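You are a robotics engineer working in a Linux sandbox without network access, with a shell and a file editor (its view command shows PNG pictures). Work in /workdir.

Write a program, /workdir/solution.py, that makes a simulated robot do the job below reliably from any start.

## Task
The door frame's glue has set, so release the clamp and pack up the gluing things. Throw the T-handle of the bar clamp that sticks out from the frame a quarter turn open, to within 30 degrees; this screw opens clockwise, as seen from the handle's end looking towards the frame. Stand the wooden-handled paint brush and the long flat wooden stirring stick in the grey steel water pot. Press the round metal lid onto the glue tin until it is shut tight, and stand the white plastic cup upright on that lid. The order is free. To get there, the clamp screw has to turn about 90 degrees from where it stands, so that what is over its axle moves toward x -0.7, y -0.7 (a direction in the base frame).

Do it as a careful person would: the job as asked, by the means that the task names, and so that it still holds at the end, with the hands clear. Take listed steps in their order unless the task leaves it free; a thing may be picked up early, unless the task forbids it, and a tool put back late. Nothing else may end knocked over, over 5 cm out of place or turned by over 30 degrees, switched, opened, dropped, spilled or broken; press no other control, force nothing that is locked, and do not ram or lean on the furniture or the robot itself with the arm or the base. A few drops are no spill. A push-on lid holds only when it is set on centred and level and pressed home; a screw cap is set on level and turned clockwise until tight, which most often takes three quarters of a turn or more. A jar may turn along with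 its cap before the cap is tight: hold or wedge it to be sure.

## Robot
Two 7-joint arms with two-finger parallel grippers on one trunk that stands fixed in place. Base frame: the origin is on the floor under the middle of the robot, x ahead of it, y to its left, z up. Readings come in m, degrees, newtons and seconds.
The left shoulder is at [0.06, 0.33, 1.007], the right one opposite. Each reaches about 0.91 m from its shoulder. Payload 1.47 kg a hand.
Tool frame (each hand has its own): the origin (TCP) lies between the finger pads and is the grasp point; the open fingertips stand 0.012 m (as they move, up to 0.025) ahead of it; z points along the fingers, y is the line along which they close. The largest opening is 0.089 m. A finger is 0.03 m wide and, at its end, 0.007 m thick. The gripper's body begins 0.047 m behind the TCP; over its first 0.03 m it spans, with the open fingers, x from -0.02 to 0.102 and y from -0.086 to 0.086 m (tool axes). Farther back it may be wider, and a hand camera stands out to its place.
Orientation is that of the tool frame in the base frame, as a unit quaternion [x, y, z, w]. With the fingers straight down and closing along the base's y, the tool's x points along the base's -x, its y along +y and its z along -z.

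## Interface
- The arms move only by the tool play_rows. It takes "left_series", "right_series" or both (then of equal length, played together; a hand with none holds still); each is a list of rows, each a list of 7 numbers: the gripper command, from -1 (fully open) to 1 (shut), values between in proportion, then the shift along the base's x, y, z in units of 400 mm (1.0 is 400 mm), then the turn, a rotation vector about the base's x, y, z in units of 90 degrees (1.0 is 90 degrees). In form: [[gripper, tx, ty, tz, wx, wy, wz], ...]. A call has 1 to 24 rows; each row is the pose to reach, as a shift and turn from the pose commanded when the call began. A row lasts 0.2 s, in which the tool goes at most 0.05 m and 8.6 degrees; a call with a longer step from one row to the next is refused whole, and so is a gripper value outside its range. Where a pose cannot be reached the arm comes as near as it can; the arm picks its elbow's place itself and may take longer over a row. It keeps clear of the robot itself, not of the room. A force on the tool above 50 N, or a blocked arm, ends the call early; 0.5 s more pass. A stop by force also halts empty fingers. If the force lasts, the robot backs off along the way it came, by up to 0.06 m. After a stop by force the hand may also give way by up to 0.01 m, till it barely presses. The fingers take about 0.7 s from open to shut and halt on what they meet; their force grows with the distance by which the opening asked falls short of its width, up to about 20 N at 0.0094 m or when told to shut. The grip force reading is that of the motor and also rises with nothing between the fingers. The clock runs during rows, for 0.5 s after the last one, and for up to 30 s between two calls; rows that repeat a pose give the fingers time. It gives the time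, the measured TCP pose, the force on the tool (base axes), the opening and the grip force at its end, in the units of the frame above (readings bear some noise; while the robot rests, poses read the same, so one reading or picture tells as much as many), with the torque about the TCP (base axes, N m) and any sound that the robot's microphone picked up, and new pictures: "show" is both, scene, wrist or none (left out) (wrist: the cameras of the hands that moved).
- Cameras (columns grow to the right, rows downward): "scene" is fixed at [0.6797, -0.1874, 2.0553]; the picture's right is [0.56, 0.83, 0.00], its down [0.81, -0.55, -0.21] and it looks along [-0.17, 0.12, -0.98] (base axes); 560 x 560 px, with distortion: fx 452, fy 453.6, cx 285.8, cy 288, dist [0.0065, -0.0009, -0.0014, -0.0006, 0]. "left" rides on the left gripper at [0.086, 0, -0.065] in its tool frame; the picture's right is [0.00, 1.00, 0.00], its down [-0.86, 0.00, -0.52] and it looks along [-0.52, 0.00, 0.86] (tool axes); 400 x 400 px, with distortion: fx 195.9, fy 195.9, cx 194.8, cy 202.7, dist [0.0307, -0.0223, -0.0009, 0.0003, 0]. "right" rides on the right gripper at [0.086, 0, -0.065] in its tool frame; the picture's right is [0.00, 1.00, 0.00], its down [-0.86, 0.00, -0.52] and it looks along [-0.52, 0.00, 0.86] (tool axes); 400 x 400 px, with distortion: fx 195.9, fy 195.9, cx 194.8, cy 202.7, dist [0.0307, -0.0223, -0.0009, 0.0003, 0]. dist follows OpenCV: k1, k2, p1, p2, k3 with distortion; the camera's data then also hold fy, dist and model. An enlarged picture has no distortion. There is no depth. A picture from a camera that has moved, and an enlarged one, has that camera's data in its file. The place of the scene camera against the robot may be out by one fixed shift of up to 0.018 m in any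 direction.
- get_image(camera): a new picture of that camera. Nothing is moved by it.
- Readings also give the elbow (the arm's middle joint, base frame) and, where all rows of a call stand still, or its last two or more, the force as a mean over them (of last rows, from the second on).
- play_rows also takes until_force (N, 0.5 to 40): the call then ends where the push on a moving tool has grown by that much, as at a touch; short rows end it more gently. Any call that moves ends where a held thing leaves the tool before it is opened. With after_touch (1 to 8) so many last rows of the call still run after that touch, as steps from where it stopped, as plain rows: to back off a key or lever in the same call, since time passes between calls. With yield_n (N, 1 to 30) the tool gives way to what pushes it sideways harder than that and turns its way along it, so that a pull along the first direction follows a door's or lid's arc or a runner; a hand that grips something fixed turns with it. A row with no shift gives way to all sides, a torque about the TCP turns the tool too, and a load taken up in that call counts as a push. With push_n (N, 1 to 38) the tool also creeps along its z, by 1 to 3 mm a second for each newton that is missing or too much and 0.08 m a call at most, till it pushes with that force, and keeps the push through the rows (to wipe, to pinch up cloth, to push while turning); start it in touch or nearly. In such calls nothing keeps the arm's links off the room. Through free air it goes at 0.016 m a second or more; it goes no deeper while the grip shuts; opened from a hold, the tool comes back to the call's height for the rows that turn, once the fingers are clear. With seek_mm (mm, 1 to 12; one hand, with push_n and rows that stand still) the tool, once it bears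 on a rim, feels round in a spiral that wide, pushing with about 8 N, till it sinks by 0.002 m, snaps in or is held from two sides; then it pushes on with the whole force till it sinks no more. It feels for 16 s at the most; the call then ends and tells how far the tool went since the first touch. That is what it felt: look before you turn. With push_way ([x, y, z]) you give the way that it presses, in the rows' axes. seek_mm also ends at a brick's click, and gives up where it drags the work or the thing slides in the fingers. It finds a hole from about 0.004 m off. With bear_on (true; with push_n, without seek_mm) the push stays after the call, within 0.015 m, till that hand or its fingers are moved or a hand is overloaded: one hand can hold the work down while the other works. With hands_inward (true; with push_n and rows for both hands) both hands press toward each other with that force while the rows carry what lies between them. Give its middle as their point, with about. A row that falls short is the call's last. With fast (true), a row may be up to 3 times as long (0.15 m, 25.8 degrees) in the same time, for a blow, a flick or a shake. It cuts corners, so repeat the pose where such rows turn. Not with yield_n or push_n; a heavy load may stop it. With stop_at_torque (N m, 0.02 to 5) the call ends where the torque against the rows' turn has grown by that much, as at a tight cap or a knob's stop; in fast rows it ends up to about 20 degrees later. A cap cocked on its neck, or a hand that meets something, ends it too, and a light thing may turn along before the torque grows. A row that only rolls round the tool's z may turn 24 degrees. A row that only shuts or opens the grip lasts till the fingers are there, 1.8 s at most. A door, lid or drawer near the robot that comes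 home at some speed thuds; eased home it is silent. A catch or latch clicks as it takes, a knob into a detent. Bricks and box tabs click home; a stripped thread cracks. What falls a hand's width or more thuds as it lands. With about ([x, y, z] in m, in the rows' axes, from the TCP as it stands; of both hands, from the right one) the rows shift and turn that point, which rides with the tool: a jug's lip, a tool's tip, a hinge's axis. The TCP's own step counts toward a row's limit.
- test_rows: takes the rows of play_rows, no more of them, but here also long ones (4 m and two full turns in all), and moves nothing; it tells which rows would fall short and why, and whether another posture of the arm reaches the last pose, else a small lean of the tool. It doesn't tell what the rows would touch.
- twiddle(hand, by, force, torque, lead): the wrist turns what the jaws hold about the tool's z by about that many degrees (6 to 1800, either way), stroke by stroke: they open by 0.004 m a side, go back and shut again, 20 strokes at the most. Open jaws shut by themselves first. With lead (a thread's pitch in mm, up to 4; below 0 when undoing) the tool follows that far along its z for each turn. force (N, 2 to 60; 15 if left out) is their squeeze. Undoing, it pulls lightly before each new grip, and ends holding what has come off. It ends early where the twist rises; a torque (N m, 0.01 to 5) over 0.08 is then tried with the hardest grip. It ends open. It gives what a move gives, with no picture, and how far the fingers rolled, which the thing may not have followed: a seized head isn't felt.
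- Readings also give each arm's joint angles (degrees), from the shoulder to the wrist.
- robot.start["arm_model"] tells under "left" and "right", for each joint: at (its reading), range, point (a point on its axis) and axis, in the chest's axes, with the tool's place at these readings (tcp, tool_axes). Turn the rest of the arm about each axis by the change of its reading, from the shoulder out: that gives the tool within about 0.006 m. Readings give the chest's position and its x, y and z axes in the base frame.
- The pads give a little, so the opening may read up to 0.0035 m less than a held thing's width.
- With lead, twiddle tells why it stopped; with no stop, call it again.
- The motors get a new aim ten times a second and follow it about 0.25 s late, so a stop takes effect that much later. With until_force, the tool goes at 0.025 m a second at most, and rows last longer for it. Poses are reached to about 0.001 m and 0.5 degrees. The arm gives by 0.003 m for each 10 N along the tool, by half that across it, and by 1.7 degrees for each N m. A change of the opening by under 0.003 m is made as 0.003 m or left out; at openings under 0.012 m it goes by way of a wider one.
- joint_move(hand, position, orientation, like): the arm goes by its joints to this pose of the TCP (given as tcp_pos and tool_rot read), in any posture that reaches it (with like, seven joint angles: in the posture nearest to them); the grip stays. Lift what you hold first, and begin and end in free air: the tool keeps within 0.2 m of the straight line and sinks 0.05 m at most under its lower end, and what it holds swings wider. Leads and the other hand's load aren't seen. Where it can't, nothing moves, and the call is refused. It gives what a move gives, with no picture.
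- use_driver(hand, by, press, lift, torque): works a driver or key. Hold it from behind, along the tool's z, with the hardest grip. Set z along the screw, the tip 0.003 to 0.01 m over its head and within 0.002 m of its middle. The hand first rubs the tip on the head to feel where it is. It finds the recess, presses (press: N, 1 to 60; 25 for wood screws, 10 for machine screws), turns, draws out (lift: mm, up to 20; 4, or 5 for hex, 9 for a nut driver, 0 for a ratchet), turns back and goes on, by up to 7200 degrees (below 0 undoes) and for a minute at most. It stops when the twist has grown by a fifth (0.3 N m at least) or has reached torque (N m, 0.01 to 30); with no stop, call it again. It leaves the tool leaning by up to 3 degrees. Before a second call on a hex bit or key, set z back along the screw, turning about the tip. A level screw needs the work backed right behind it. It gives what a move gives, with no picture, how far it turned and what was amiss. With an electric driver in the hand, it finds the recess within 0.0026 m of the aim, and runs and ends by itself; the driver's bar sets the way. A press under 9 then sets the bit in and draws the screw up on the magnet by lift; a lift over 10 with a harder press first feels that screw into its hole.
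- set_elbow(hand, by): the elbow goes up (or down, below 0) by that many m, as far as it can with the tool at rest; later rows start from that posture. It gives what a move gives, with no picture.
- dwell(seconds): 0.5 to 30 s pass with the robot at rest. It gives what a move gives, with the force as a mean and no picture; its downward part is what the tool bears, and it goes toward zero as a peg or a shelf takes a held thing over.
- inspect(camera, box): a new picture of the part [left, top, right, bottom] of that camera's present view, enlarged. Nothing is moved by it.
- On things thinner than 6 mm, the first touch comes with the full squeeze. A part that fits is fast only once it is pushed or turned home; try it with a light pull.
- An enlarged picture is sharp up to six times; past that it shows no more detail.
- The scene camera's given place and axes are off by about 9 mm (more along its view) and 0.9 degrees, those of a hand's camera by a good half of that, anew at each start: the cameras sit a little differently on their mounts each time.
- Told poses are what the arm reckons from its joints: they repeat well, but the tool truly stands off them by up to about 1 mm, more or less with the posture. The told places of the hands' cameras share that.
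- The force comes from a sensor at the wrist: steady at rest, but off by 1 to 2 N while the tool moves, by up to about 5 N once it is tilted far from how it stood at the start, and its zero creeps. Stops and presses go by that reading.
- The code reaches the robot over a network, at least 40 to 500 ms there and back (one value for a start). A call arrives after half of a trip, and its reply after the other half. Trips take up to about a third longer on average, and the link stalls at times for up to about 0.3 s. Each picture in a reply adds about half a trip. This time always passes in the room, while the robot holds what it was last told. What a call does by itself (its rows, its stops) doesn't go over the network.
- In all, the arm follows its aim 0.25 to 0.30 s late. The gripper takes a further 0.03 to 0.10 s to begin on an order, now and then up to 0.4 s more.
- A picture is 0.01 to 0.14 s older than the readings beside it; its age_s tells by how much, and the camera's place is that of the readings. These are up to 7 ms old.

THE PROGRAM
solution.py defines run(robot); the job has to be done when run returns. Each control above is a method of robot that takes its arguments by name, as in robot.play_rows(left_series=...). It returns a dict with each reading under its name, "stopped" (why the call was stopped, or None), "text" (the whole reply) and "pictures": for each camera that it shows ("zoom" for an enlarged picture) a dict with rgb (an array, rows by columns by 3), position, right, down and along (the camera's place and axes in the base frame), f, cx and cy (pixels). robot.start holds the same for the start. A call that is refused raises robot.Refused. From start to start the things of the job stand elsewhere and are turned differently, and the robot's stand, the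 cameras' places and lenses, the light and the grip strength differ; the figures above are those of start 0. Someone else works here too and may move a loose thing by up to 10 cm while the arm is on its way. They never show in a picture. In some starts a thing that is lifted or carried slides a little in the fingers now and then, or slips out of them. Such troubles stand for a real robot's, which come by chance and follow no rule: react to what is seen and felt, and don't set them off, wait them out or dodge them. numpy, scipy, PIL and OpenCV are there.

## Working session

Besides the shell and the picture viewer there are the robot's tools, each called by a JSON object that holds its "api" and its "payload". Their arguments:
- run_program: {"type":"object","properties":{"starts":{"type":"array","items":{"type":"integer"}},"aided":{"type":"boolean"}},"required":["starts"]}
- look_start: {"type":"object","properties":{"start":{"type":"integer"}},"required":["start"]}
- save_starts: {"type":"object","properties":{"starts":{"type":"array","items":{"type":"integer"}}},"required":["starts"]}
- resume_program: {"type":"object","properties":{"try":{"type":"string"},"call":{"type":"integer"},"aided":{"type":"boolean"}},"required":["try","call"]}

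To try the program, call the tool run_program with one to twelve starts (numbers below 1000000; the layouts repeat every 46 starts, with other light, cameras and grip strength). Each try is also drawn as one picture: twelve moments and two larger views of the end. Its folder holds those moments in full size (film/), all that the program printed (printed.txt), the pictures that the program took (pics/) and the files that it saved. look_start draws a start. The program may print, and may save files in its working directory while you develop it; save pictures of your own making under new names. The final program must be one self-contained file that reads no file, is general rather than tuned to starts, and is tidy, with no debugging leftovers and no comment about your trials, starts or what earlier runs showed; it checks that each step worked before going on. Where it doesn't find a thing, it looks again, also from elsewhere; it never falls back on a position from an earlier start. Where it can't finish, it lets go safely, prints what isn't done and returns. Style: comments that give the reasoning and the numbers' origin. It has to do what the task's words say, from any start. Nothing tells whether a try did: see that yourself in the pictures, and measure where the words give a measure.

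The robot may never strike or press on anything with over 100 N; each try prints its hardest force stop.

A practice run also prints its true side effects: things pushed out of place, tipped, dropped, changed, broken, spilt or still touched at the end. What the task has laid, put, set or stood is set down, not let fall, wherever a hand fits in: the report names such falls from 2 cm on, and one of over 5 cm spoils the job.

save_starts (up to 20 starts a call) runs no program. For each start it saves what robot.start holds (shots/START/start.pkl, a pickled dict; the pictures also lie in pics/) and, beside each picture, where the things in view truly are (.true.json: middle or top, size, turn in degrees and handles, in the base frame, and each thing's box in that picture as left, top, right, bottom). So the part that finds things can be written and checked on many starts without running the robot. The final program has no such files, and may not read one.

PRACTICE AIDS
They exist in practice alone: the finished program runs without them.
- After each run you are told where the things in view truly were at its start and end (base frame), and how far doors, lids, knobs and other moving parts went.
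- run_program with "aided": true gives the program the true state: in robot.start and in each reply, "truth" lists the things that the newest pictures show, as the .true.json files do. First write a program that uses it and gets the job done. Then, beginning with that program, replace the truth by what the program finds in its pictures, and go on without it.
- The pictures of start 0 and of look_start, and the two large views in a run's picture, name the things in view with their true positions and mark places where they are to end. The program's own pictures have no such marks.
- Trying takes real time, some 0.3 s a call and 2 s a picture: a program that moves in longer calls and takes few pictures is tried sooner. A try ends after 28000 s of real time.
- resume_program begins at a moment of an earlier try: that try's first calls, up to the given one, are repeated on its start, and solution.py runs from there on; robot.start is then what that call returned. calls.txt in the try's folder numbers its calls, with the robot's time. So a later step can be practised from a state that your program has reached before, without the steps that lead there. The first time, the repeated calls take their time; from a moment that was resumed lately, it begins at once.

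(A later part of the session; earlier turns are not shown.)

```bash
cd /workdir; cat runs/055_start1120/printed.txt; cat runs/055_start1120/calls.txt | cut -c1-170 | tail -90; ls runs/055_start1120/pics | grep png | tr '\n' ' '
```

```text
cup: the cup is not where it was
brush: right arm: stopped in row 5 (right hand): the held thing left the tool; the commanded pose is now the measured one
stick: right arm: stopped in row 4 (right hand): the held thing left the tool; the commanded pose is now the measured one
273 379.9 s play_rows
274 382.3 s play_rows
275 384.6 s joint_move
276 384.9 s get_image
277 385.3 s inspect
278 386.1 s inspect
279 387.0 s inspect
280 389.9 s play_rows
281 392.4 s joint_move
282 394.2 s joint_move
283 396.1 s joint_move
284 397.5 s joint_move
285 397.7 s test_rows
286 398.0 s get_image
287 400.4 s play_rows
288 400.7 s get_image
289 402.2 s play_rows
290 403.7 s play_rows
291 405.4 s play_rows
292 406.6 s play_rows
293 408.2 s play_rows
294 410.2 s play_rows
295 411.6 s play_rows
296 412.8 s play_rows
297 414.4 s play_rows
298 416.0 s play_rows
299 417.7 s play_rows
300 420.7 s joint_move
301 422.9 s joint_move
302 423.1 s get_image
303 423.6 s inspect
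304 424.3 s inspect
305 425.4 s inspect
306 429.2 s joint_move
307 430.9 s joint_move
308 432.7 s joint_move
309 434.1 s joint_move
310 434.4 s test_rows
311 434.7 s get_image
312 437.1 s play_rows
313 437.4 s get_image
314 438.9 s play_rows
315 440.3 s play_rows
316 442.0 s play_rows
317 443.1 s play_rows
318 444.8 s play_rows
319 447.6 s play_rows
320 449.4 s play_rows
321 449.6 s get_image
322 450.7 s test_rows
323 455.1 s play_rows
324 455.3 s test_rows
325 458.7 s play_rows
326 460.2 s joint_move
327 460.5 s test_rows
328 463.9 s play_rows
329 464.2 s test_rows
330 464.4 s get_image
331 464.9 s inspect
332 465.2 s get_image
333 467.2 s play_rows
334 472.7 s play_rows
335 476.1 s play_rows
336 476.3 s get_image
337 479.6 s play_rows
338 479.9 s get_image
339 480.9 s test_rows
340 484.3 s play_rows
341 484.6 s test_rows
342 487.9 s play_rows
343 488.2 s test_rows
344 491.6 s play_rows
345 491.8 s test_rows
346 492.1 s get_image
347 492.5 s inspect
348 492.9 s get_image
349 494.8 s play_rows
350 500.4 s play_rows
351 503.5 s play_rows
352 503.8 s get_image
353 504.1 s get_image
354 504.6 s inspect
355 505.9 s play_rows
356 507.6 s play_rows
357 509.7 s play_rows
358 512.2 s joint_move
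359 512.5 s get_image
360 512.9 s inspect
361 513.8 s inspect
362 514.2 s inspect
000_left.png 000_right.png 000_scene.png 009_scene.png 010_zoom.png 011_zoom.png 012_zoom.png 013_zoom.png 014_zoom.png 015_zoom.png 016_zoom.png 020_right.png 021_zoom.png 024_right.png 025_zoom.png 026_zoom.png 027_zoom.png 028_zoom.png 029_zoom.png 031_right.png 032_zoom.png 033_zoom.png 035_zoom.png 037_right.png 038_zoom.png 039_zoom.png 041_zoom.png 042_zoom.png 044_right.png 045_zoom.png 046_zoom.png 047_zoom.png 049_right.png 053_scene.png 054_zoom.png 055_scene.png 056_zoom.png 057_zoom.png 058_zoom.png 059_zoom.png 060_zoom.png 061_zoom.png 069_right.png 070_scene.png 071_zoom.png 078_right.png 079_scene.png 080_zoom.png 085_scene.png 086_zoom.png 087_zoom.png 088_zoom.png 089_zoom.png 090_zoom.png 091_zoom.png 097_right.png 100_right.png 107_right.png 114_scene.png 115_zoom.png 116_scene.png 117_zoom.png 136_right.png 138_right.png 145_right.png 148_right.png 151_right.png 168_scene.png 169_zoom.png 170_zoom.png 171_zoom.png 172_zoom.png 173_zoom.png 179_right.png 181_right.png 187_scene.png 188_zoom.png 195_right.png 196_zoom.png 197_zoom.png 198_scene.png 199_zoom.png 200_zoom.png 205_scene.png 206_zoom.png 207_zoom.png 208_zoom.png 209_zoom.png 210_scene.png 211_zoom.png 212_zoom.png 213_zoom.png 214_zoom.png 220_right.png 222_right.png 229_right.png 234_right.png 236_right.png 243_right.png 249_right.png 252_right.png 266_scene.png 267_zoom.png 268_zoom.png 269_zoom.png 270_zoom.png 271_zoom.png 272_zoom.png 276_right.png 278_right.png 287_right.png 297_scene.png 298_zoom.png 299_right.png 303_right.png 304_scene.png 305_zoom.png 310_scene.png 311_zoom.png 312_zoom.png 313_zoom.png 320_right.png 322_right.png 337_scene.png 338_zoom.png 339_zoom.png 340_zoom.png 346_right.png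 348_right.png 357_right.png 366_scene.png 367_zoom.png 368_right.png 372_right.png 374_right.png 383_scene.png 384_zoom.png 385_right.png 389_right.png 390_scene.png 391_zoom.png 396_scene.png 397_zoom.png 398_zoom.png 399_zoom.png 
```

```bash
cd /workdir; cat src/e_job.py | sed -n 1,520p
```

```text
# ------------------------------------------------------------------------------------ the job

PARK = np.array([-110.0, -35.0, 0.0, 115.0, 0.0, 100.0, 0.0])    # folded high, out to its own side
AZIMUTHS = range(0, 360, 20)
# What is looked at, how the hand is turned from pointing straight out, and from how far.
CALIBRATION_VIEWS = (("pot", 90, 0.22), ("tin", -90, 0.22), ("cup", 0, 0.24), ("tin", 90, 0.3), ("lid", 0, 0.3))
DRAG_OPENING = 0.02     # two fingertips side by side keep what they drag from spinning
OVERHANG = 0.030        # of the lid over the frame's edge: a good bite, its middle still 25 mm in
AWKWARD, HOPELESS = 4.5, 9.0    # costs of a grasp: a gap of millimetres and a joint near its limit; no way
CUP_GRIP = 0.071        # 5 mm under the rim's width: the thin cup gives and is held with about 8 N
CUP_HOLD = 0.006        # it is held this far under its rim
FROM_BASE = 120.0       # a hand tilted so far from the cup's axis only gets at its middle, 5 mm narrower
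TRIES = 12              # for each step; a thing may slip out of the fingers several times running


@dataclass
class Rod:
    """The brush or the stick.  Its own frame: x toward the end that goes down, z out of its face."""
    half_length: float
    half_width: float
    thickness: float
    grips: tuple        # where it may be held to go into the pot: how far along x, and its width there
    balanced: tuple     # the same where it may be held from either side, to be laid down elsewhere
    thinnest: float     # the least opening at which the fingers can be holding it
    either_end: bool    # whether it may stand on either end

    def lying(self, thing):
        """Its own frame when it lies flat."""
        return shifted(thing.pose, -self.thickness / 2 * UP)

    def line(self, thing):
        """Points on the bench under its middle line."""
        return at_height(thing.place, BENCH) + np.outer(np.linspace(-1, 1, 13), self.half_length * thing.along)


# Taken by its handle from the bristles' side, the brush would swing out of the fingers by its own
# weight.  So to be turned round it is held by its ferrule.
RODS = {"brush": Rod(0.111, 0.026, 0.017, ((-0.06, 0.028), (-0.045, 0.024)), ((0.033, 0.051),), 0.015, False),
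        "stick": Rod(0.151, 0.0105, 0.008, ((-0.07, 0.02), (-0.035, 0.02), (-0.105, 0.02), (0.0, 0.02)),
                     (), 0.005, True)}
STEPS = {"handle": "open the clamp", "lid": "press the lid onto the tin", "cup": "stand the cup on the lid",
         "brush": "stand the brush in the pot", "stick": "stand the stick in the pot"}


def fingertips_at(point, azimuth, tilt, opening):
    """The tool's pose at which the fingertips just touch a level face at this point."""
    tool = hand_pose(point, azimuth, tilt)
    corner = (FINGER_HALF - 0.001) * abs(np.sin(np.radians(tilt)))      # the tips' edges are bevelled
    return shifted(backed(tool, tip_ahead(opening)), corner * UP)


def cup_grasp(cup, azimuth, tilt, roll):
    """The tool's pose to hold the cup however it lies, from the angles that the hand would have if it stood.

    The hand stops 8 mm short of the axis, so that the lower finger clears the bench when it is rolled.
    """
    tipped = {"": 0.0, "fallen": 90.0 - CUP_SLOPE, "upturned": 180.0}[cup.state]
    middle = cup.place - (cup.state != "fallen") * CUP_HEIGHT / 2 * UP
    own = pose(middle, turn(cup.azimuth * UP) @ turn([0, tipped, 0]))
    return backed(own @ hand_pose((tilt < FROM_BASE) * (CUP_HEIGHT / 2 - CUP_HOLD) * UP, azimuth, tilt, roll), 0.008)


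def ground(thing):
    """The solids that the fingers may touch beside a rod, which lies on the bench or has fallen onto the frame."""
    return ("stile", "rail") if thing.place[2] > FRAME else ("bench",)


def opening_for(styles):
    """How wide the fingers come down around a rod for any of these grasps: 11 mm clear on each side."""
    return max(width for _, _, width, _ in styles) + 0.022


def rod_grasp(rod, thing, end, grip, width, pitch):
    """The tool's pose to take a lying rod at, and the rod's own frame.

    The fingers point toward one end (1 or -1) by pitch, and the camera is on that end's side.  If
    that end goes down, the hand is above its grip once the rod is upright, and keeps the foot in view.
    """
    azimuth = thing.azimuth + 180.0 * (end < 0)
    frame = rod.lying(replace(thing, azimuth=azimuth) if rod.either_end else thing)
    # Tilted, the fingers cover the rod best about 9 mm behind the middle of their tips.
    point = thing.place - rod.thickness * UP + grip * frame[:3, 0] + 0.009 * min(pitch / 30, 1) * flat(azimuth)
    return fingertips_at(point, azimuth, pitch, width), frame


def rod_balls(rod, held):
    """Balls that cover a rod, in the tool frame; held is the rod's pose in that frame."""
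    radius = max(rod.thickness / 2, 0.008)
    side = max(rod.half_width - radius, 0.0)
    points = np.unique([[x, y * side * (x > 0), 0.0] for y in (-1, 1)
                        for x in np.linspace(radius - rod.half_length, rod.half_length - radius, 9)], axis=0)
    return np.column_stack([apply(held, points), np.full(len(points), radius)])


class Job:
    """The steps of the job, and what is known of the room and of how far the work has got."""

    def __init__(self, robot):
        self.arms = [Arm(robot, "right"), Arm(robot, "left")]
        self.eyes = Eyes(robot, self.arms)
        self.things = self.eyes.things
        self.clutter, self.hidden_clutter = [], []      # as the scene camera sees it, and where that is blind
        self.done, self.unseen = set(), set()
        self.scene = None           # the last survey's picture
        self.before = {}            # for each rod that has left its place, the picture from before that
        self.begun, self.failed = [], []        # first poses of the ways begun in this step, and of failed ones
        self.pot_side = None        # azimuth from the pot to the hand that stood the first rod in it
        # A refused picture or a fit that breaks down is mended like any trouble, by a new look.
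        self.mishaps = Trouble, robot.Refused, ValueError

    # -------------------------------------------------------------------- the room and planning

    def thing_solid(self, name):
        """The room that a thing takes up, as it lies or as its step has left it."""
        thing, done = self.things[name], name in self.done
        if name == "handle":        # while it is unsure how the bar stands, both ways count
            return Solid(thing.place, AXLE + 0.012 + BAR_HALF, 0.012, thing.azimuth, (0.01, BAR_HALF * (not done)))
        if name in RODS and done:       # it leans somewhere over the pot
            return Solid(self.things["pot"].place - 0.02 * thing.along, POT_FLOOR + 2 * RODS[name].half_length, 0.035,
                         thing.azimuth, (0.02, 0.0) if name == "brush" else (0.09, 0.06))
        if name in RODS:
            halves = RODS[name].half_length, RODS[name].half_width
            return Solid(thing.place, thing.place[2], 0.0, thing.azimuth, halves)
        if thing.state == "fallen":     # the cup, which is as long as it is wide; its rim is 43 mm over its middle
            return Solid(thing.place, thing.place[2] + 0.043, 0.0, thing.azimuth, (CUP_RADIUS, CUP_RADIUS))
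        radius = {"tin": TIN_RADIUS, "lid": LID_RADIUS, "cup": CUP_RADIUS, "pot": POT_RADIUS}[name]
        return Solid(thing.place, thing.place[2], radius)

    def solids(self, arm, without=()):
        """What this arm has to keep clear of, while the other one is parked."""
        other = self.arms[1 - self.arms.index(arm)]
        solids = {"plate": Solid(np.array([0.01, 0.0]), 0.745, halves=(0.14, 0.42)),
                  "mast": Solid(np.array([-0.05, 0.0]), 2.0, 0.05),
                  "other arm": Solid(other.chain.shoulder, 1.4, 0.16)}
        if other.parked:
            solids["other hand"] = Solid((other.chain.shoulder + other.place) / 2, 1.5, 0.25)
        if "frame" not in self.things:      # nothing seen yet: stay over all that a bench may hold
            return {**solids, "bench": Solid(np.zeros(2), 1.0, halves=(2.0, 2.0))}
        solids.update(bench_solids(self.things["frame"]))
        solids.update({f"clutter {count}": solid for count, solid in enumerate(self.clutter + self.hidden_clutter)})
        solids.update({name: self.thing_solid(name) for name in self.things if name != "frame"})
        return {name: solid for name, solid in solids.items() if name not in without}

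    def park(self, arm):
        """Fold the arm out of the other one's way and out of the scene camera's view of the things."""
        if not arm.parked:
            arm.travel(PARK, self.solids(arm))
            arm.parked = True

    def rate(self, ways, opening, touched=(), without=(), arm=None):
        """The ways that can be gone, best first.  Calling in the other arm costs a little."""
        rated = []
        for each in ([arm] if arm else self.arms) if ways else ():
            extra = 0.0 if each is self.arms[0] else 1.5
            rated += [replace(way, cost=way.cost + extra)
                      for way in rate_ways(each, ways, self.solids(each, without), opening, touched)]
        return sorted(rated, key=lambda way: way.cost)

    def begin(self, ways, opening, touched=(), without=(), arm=None):
        """Take an arm to the first pose of the best way that the robot agrees to, and return it."""
        def cost(way):      # to come again from within 0.1 m and about 25 degrees of a failure costs more
            return way.cost + sum(np.abs((way.poses[0] - each) * [1, 1, 1, 4]).max() < 0.4 for each in self.failed)

        refusal = "no way within reach"
        for way in sorted(self.rate(ways, opening, touched, without, arm), key=cost)[:6]:
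            arm = way.arm
            self.park(self.arms[1 - self.arms.index(arm)])
            if opening != arm.opening:
                arm.grip(opening)
            try:
                arm.travel(way.posture, self.solids(arm, without if arm.taken else ()), way.poses[0])
            except NoRoute as trouble:
                refusal = str(trouble)
                continue
            if arm.can_go(way.poses[1:]):
                self.begun.append(way.poses[0])
                return way
        raise NoRoute(refusal)

    def approach(self, name, make_way, choices, opening, touched=(), without=(), arm=None):
        """Bring a hand to a way's second pose, close by a thing that two looks in a row show at rest.

        make_way(thing, *choice) lays a way out.  It is laid out again after each look; if the
        thing is no longer about where the plan had it, the planning begins again.
        """
        choices = list(choices)
        for _ in range(4):
            planned = self.things[name]
            ways = [replace(make_way(planned, *choice), note=choice) for choice in choices]
            way = self.begin(ways, opening, touched, without, arm)
            for looks in range(5):
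                last, thing = self.things[name], self.eyes.look(way.arm, name)
                if apart(thing.place, planned.place) > 0.02 or abs(wrap(thing.azimuth - planned.azimuth)) > 8:
                    break
                way = replace(way, poses=make_way(thing, *way.note).poses)
                way.arm.move(way.poses[1])
                if looks and apart(thing.place, last.place) < 0.004:
                    return way
            way.arm.move(way.poses[0])
        raise Trouble(f"the {name} does not stay in one place")

    # ------------------------------------------------------------------------------ looking round

    def view(self, target, azimuths=AZIMUTHS, distance=0.28):
        """A picture from a hand's camera over the target, as steep as can be; None if out of reach."""
        arm, target, ways = self.arms[0], at_height(target, TIN_TOP), []
        for azimuth, lean in product(azimuths, (-30, -15, 0, 15, 30)):
            sight = hand_pose(target, azimuth, lean)[:3, 2]
            axes = hand_pose(target, azimuth, lean + CAMERA_LEAN)[:3, :3]
            ways.append(Way([pose(target - distance * sight - axes @ CAMERA_PLACE, axes)], (lean / 20) ** 2))
        try:
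            self.begin(ways, FULL_OPEN, arm=arm)
        except NoRoute:
            return None
        return self.eyes.picture(arm)

    def locate(self, name, scene):
        """Find a thing in the scene picture, or else with a hand's camera from several places."""
        def seen_in(picture):
            on_tin = name in self.things and name != "tin" and self.things[name].place[2] > TIN_TOP
            return picture and (on_tin and self.eyes.follow(name, picture) or self.eyes.find(name, picture))

        centre, reach = self.eyes.region(name)
        targets = [self.things[name].place] if name in self.things else []
        targets += [centre] + [centre + 0.45 * reach * flat(azimuth) for azimuth in (0, 90, 180, 270)]
        if seen_in(scene):
            return True
        if name == "stick":     # if it has slipped out of the fingers, it may have sprung over the frame's rail
            frame = self.things["frame"]
            if self.eyes.find(name, scene, (centre + 0.55 * frame.along, 0.3)):
                return True
        if any(seen_in(self.view(target)) for target in targets):
            return True
        self.unseen.add(name)
        return False

    def survey(self):
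        """With the arms out of the way, see where everything is and whether what was done still holds."""
        for arm in self.arms:
            self.park(arm)
        scene, things = self.eyes.picture(), self.things
        self.scene, self.unseen = scene, set()
        for name in ("frame", "handle"):
            if name not in things and not self.locate(name, scene) and name == "frame":
                raise Trouble("the door frame is not to be seen")
        # What stands on top hides what is under it, and has gone along if the tin was moved.
        for name, under in (("cup", ("lid", "tin")), ("lid", ("tin",)), ("tin", ())):
            # A cup that is not yet seen to stand right tells nothing of that: it may be set down amiss.
            last = things.get(name) if name == "lid" or name in self.done else None
            if self.locate(name, scene) and under and things[name].place[2] > TIN_TOP:
                if last and last.place[2] > TIN_TOP and apart(things[name].place, last.place) > 0.02:
                    for each in under:
                        things[each] = Thing(things[each].place + at_height(things[name].place - last.place, 0.0))
                break
            if name not in self.unseen:
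                self.done.discard(name)
        if self.done & set(RODS):       # they hide part of its rim, so it may go unnoticed where it was
            self.eyes.find("pot", scene)
        else:
            self.locate("pot", scene)
        for name in RODS:
            stands = name in self.before and "pot" in things and self.eyes.stands(name, self.before[name], scene)
            if not (stands and name in self.done) and self.locate(name, scene):
                self.done.discard(name)
            elif stands:        # it may also have slipped out of the fingers into the pot
                self.done.add(name)
                self.unseen.discard(name)
            if name not in self.done:       # else the other rod, once in the pot, could pass for it
                self.before.pop(name, None)
        self.clutter = self.clutter_in(scene)

    def clutter_in(self, picture):
        frame = bench_solids(self.things["frame"])
        known = [self.thing_solid(name) for name in self.things if name != "frame"]
        return self.eyes.clutter(picture, known + [frame["stile"], frame["rail"]])

    def calibrate(self):
        """Look at the round things from several sides and heights, to learn how the cameras really sit.

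        These views also show the clutter that lies where the scene camera is blind.
        """
        arm, views = self.arms[0], []
        names = [name for name in ("lid", "tin", "cup", "pot") if name in self.things]
        for name, side, distance in CALIBRATION_VIEWS:
            if name in names:
                target = self.things[name].place
                azimuths = bearing(target - arm.chain.shoulder) + side + np.array([0, -20, 20])
                picture = self.view(target, azimuths, distance)
                if picture:
                    views.append(picture)
                    for each in names:
                        self.eyes.follow(each, picture, 0.06)
        self.eyes.calibrate()
        # The last view shows the frame's corner from close by, where the lid will be slid over its edge.
        close = self.eyes.follow("frame", self.eyes.picture(arm), 0.06)
        self.park(arm)
        for name in ("handle",) if close else ("frame", "handle"):
            self.eyes.find(name, self.eyes.picture())
        self.survey()
        for picture in views:
            picture.set_right(self.eyes.mounts[arm.side])
            self.hidden_clutter += [solid for solid in self.clutter_in(picture)
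                                    if np.isnan(self.scene.tones_at(solid.centre[None, None])).any()]

    # ---------------------------------------------------------------------- touching and holding

    def land(self, arm, goal, slack, force=2.0):
        """Lower the hand till it touches, which should be at the goal; returns how much higher it was."""
        if arm.place[2] > goal[2, 3] + slack + 0.006:
            arm.move(shifted(goal, (slack + 0.004) * UP), step=0.02)
        if not arm.feel(shifted(goal, -slack * UP), force):
            raise Trouble("the hand met nothing where it should have touched")
        high = arm.place[2] - goal[2, 3]
        if high > slack:
            raise Trouble("the hand touched something too early")
        return high

    def lift(self, arm, height, opening):
        """Lift what has been gripped, noting how to put it back should the rest go wrong."""
        arm.taken = way = Way([shifted(arm.pose, height * UP), arm.pose], note=opening, posture=arm.posture)
        arm.move(way.poses[0], step=0.01)
        way.posture = arm.posture
        if not arm.holds():
            raise Trouble("it slipped out of the fingers")

    def rise(self, arm, name):
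        """Raise a lifted thing straight up, unless the arm is too stretched for that or a tall thing is close by."""
        exits = [Way([arm.pose, shifted(arm.pose, 0.07 * UP + aside)], 10 * np.linalg.norm(aside), arm.load)
                 for aside in [np.zeros(3)] + [0.03 * flat(azimuth) for azimuth in range(0, 360, 45)]]
        exits = rate_ways(arm, exits, self.solids(arm, (name,)), arm.width, posture=arm.posture) or exits
        arm.move(exits[0].poses[1], step=0.02)

    def drag(self, name, strokes, azimuths):
        """Slide a flat thing along with the fingertips, by the cheapest stroke that can be made.

        strokes(thing) lists them: where to touch down, the shift, how much deeper than the first
        touch to go, and the cost.  The hand's azimuths count from the thing's own.
        """
        def make_way(thing, number, azimuth, tilt):
            (point, shift, depth, cost), azimuth = strokes(thing)[number], thing.azimuth + azimuth
            if depth > 0 and tilt:      # tilted fingers press with the corners on the hand's side
                point = point + 0.013 * np.cos(np.radians(tilt)) * flat(azimuth)
            start = fingertips_at(point, azimuth, tilt, DRAG_OPENING)
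            lifted = shifted(start, shift + 0.035 * UP)
            return Way([shifted(backed(start, 0.09), 0.02 * UP), shifted(start, 0.035 * UP), start,
                        shifted(start, shift), lifted, backed(lifted, 0.07)], cost + (tilt / 30) ** 2)

        choices = product(range(len(strokes(self.things[name]))), azimuths, (0, 15, 30, 45, 55))
        way = self.approach(name, make_way, choices, DRAG_OPENING,
                            (name, "bench") + ("stile", "rail", "tin") * (name == "lid"))
        arm, thing = way.arm, self.things[name]
        _, shift, depth, _ = strokes(thing)[way.note[0]]
        start = shifted(way.poses[2], (self.land(arm, way.poses[2], 0.005) - depth) * UP)
        arm.push(start, shifted(start, shift), step=0.006)
        arm.move(*way.poses[4:])
        top = BENCH + THICKNESS[name] if thing.state else thing.place[2]
        self.things[name] = Thing(at_height(thing.place + shift, top), thing.azimuth)
        self.eyes.look(arm, name)

    # -------------------------------------------------------------------------------- the clamp

    def open_clamp(self):
        """Push one end of the T-handle down and round with the shut fingers; about 2 N turn it.

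        The handle's azimuth points along the screw to the frame.  Seen that way the screw opens
        clockwise, so the end on the right has to go down.  The hand leans to that side, the more so
        the farther the bar has turned, which keeps it clear of the end that rises.
        """
        def on_bar(handle, angle, lean, aside, roll, gap=0.0):
            tilt = lean + (50.0 - lean) * angle / 90.0
            spoke = turn(angle * handle.along) @ -handle.across
            face = np.cross(spoke, handle.along)
            corner = 0.007 * abs(np.sin(np.radians(tilt - angle)))      # a fingertip is 7 mm thick
            point = handle.place + 0.062 * spoke + (BAR_RADIUS + corner + gap) * face
            tool = hand_pose(point, handle.azimuth + 90, tilt, roll) @ pose(np.zeros(3), turn([0, aside, 0]))
            return backed(tool, tip_ahead(0.0))

        def make_way(handle, *style):
            arc = [on_bar(handle, angle, *style) for angle in (0, 30, 60, 90)]
            away = shifted(arc[-1], -0.03 * handle.across)
            return Way([on_bar(handle, 0, *style, 0.13), on_bar(handle, 0, *style, 0.06), *arc,
                        away, shifted(away, 0.17 * UP)], abs(style[1]) / 25)

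        styles = product((10, 30), (0, -15, 15, -30, 30), (90, -90))
        way = self.begin([replace(make_way(self.things["handle"], *style), note=style) for style in styles],
                         0.0, without=("handle",))
        arm = way.arm
        for pushes in range(4):
            angle = self.eyes.bar_angle(arm)
            handle = self.things["handle"]
            if abs(angle - 90) < 20:        # the angle is seen to within 10 degrees, and 30 are allowed
                return
            if not -25 < angle < 90 or pushes == 3:
                break
            # The bar may be a little higher than it looks, and the fingers have to start above it.
            angle -= 10
            arm.move(on_bar(handle, angle, *way.note, 0.03))
            arm.push(*(on_bar(handle, each, *way.note) for each in np.linspace(angle, 91, 10)))
            arm.move(*make_way(handle, *way.note).poses[-2:])
        raise Trouble(f"the clamp's handle stands at {angle:.0f} degrees")

    # ---------------------------------------------------------------------------------- the lid

    def overhang(self, lid):
        """How far the lid lies out over the edge of the frame, or of the bench if it is down there."""
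        frame = self.things["frame"]
        edge = 0.0 if lid.place[2] > FRAME else BENCH_MARGIN
        return (lid.place - frame.place) @ frame.across + LID_RADIUS - edge

    def slide_lid_out(self):
        """The lid is too wide for the jaws and too flat to lift: slide it out over the frame's edge."""
        frame = self.things["frame"]

        def strokes(lid):
            along = (lid.place - frame.place) @ frame.along
            wanted = np.clip(along, 0.05, 0.085) if lid.place[2] > FRAME else min(along, -0.09)
            shift = (OVERHANG - self.overhang(lid)) * frame.across + (wanted - along) * frame.along
            # Pressed a little behind its middle it cannot tip over the edge; it creeps back by 8 %.
            return [(lid.place - 0.008 * frame.across, 1.08 * shift, 0.0012, 0.0)]

        for _ in range(4):
            if abs(self.overhang(self.things["lid"]) - OVERHANG) < 0.006:
                return
            self.drag("lid", strokes, AZIMUTHS)
        raise Trouble("the lid does not slide to the edge")

    def carry_lid(self):
        """Pinch the overhanging part with level fingers and lay the lid on the tin's rim."""
        frame, lid, tin = (self.things[name] for name in ("frame", "lid", "tin"))
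        inside = LID_RADIUS - self.overhang(lid)     # from the lid's middle to the edge under it
        ways = []
        for skew, roll, swing in product((0, -10, 10, -20, 20, -30, 30), (90, -90), range(-120, 121, 20)):
            azimuth = frame.azimuth - 90 + skew
            # The lower finger stops 3 mm short of the frame's side, and later 4 mm outside the tin.
            reach = (inside + 0.003 + FINGER_HALF * abs(np.sin(np.radians(skew)))) / np.cos(np.radians(skew))
            pinch = hand_pose(lid.place - LID_THICK / 2 * UP, azimuth, 90, roll)
            pinch = backed(pinch, reach + tip_ahead(0.024))
            laid = hand_pose(tin.place + LID_THICK / 2 * UP, azimuth + swing, 90, roll)
            laid = backed(laid, TIN_RADIUS + 0.004 + tip_ahead(0.018))
            over = shifted(laid, 0.03 * UP)
            ways.append(Way([shifted(backed(pinch, 0.05), 0.11 * UP), backed(pinch, 0.05), pinch,
                             shifted(pinch, (over[2, 3] - pinch[2, 3]) * UP), over, laid, backed(laid, 0.045),
                             shifted(backed(laid, 0.045), 0.08 * UP)],
                            (skew / 20) ** 2 + abs(swing) / 90, note=reach))
        way = self.begin(ways, 0.024, touched=("stile", "bench", "tin"), without=("lid",))
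        arm, pinch, laid = way.arm, way.poses[2], way.poses[5]
        if self.eyes.moved("lid") or self.eyes.moved("tin"):
            raise Trouble("the lid or the tin has been moved")
        arm.move(way.poses[1], backed(pinch, 0.035))
        if arm.feel(pinch, 3.0):
            if apart(arm.place, pinch[:3, 3]) > 0.006:
                raise Trouble("the fingers ran into something beside the lid")
            arm.move(backed(arm.pose, 0.002))
        arm.grip(0.0)
        if not 0.004 < arm.width < 0.012:
            raise Trouble("the fingers missed the lid")
        self.lift(arm, 0.015, 0.024)
        arm.move(*way.poses[3:5], step=0.025)
        self.land(arm, laid, 0.008, 1.5)
        arm.taken = None
        arm.grip(0.018)
        middle = backed(arm.pose, -way.note - tip_ahead(0.024))[:3, 3]
        self.things["lid"] = Thing(at_height(middle, TIN_TOP + LID_THICK))
        arm.move(backed(arm.pose, 0.045), step=0.01)
        arm.move(way.poses[7])

    def seat_lid(self):
        """Slide the lid over the rim till its plug drops into the opening, which centres it."""
        tin = self.things["tin"]

        def strokes(lid):
            # Pressed behind its middle it stays level.  Once it has dropped in, the fingers slip on.
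            toward = unit(at_height(tin.place - lid.place, 0.0))
            return [(lid.place - 0.01 * toward, (1.08 * apart(tin.place, lid.place) + 0.003) * toward, 0.0015, 0.0)]

        for _ in range(4):
            if apart(self.things["lid"].place, tin.place) < 0.004:      # the two are seen to within 2 mm each
                return
            self.drag("lid", strokes, AZIMUTHS)

    def bear_down(self, arm, rest):
        """Press harder and harder from the force at rest; tells whether something was heard to snap home."""
        for _ in range(24):
            # The arm gives sideways as it presses; going with that force keeps the tin from tipping.
            # It gives 0.3 mm a newton, so each step of 2.5 mm adds 8 N at the most.
            arm.push(shifted(arm.aim, 0.0003 * at_height(arm.force - rest, 0.0) - 0.0025 * UP))
            if "snap" in arm.text or "click" in arm.text:
                return True
            if (arm.force - rest)[2] > 44.0:        # a push fit takes 45 N at the most
                break
        return False

    def press_lid(self):
        """Press the middle of the lid till it snaps home; tells whether it is shut.

        If it does not snap it may be cocked, with one side of its plug on the rim.  It is then
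        rubbed round in a small circle, so that the plug drops in, and pressed again.
        """
        def make_way(lid, azimuth):
            touch = fingertips_at(at_height(lid.place, LID_SHUT), azimuth, 0, DRAG_OPENING)
            return Way([shifted(touch, 0.09 * UP), shifted(touch, 0.03 * UP), touch, shifted(touch, -0.005 * UP)])
        way = self.approach("lid", make_way, product(AZIMUTHS), DRAG_OPENING, touched=("lid", "tin"))
        arm, touch = way.arm, way.poses[2]
        rest = arm.force
        for radius in (0.0, 0.004, 0.007):
            high = self.land(arm, touch, 0.006)
            if radius:
                middle = shifted(touch, (high - 0.0015) * UP)
                arm.push(middle, *(shifted(middle, radius * flat(azimuth)) for azimuth in range(0, 361, 30)), middle)
            snapped = self.bear_down(arm, rest)
            arm.push(shifted(touch, 0.007 * UP))
            if snapped:
                break
        arm.move(way.poses[0])
        # Cocked or on the rim it stands 2 to 3 mm high; lying low and bearing all that, it was shut already.
        return snapped or high < 0.0008

    def shut_tin(self):
```

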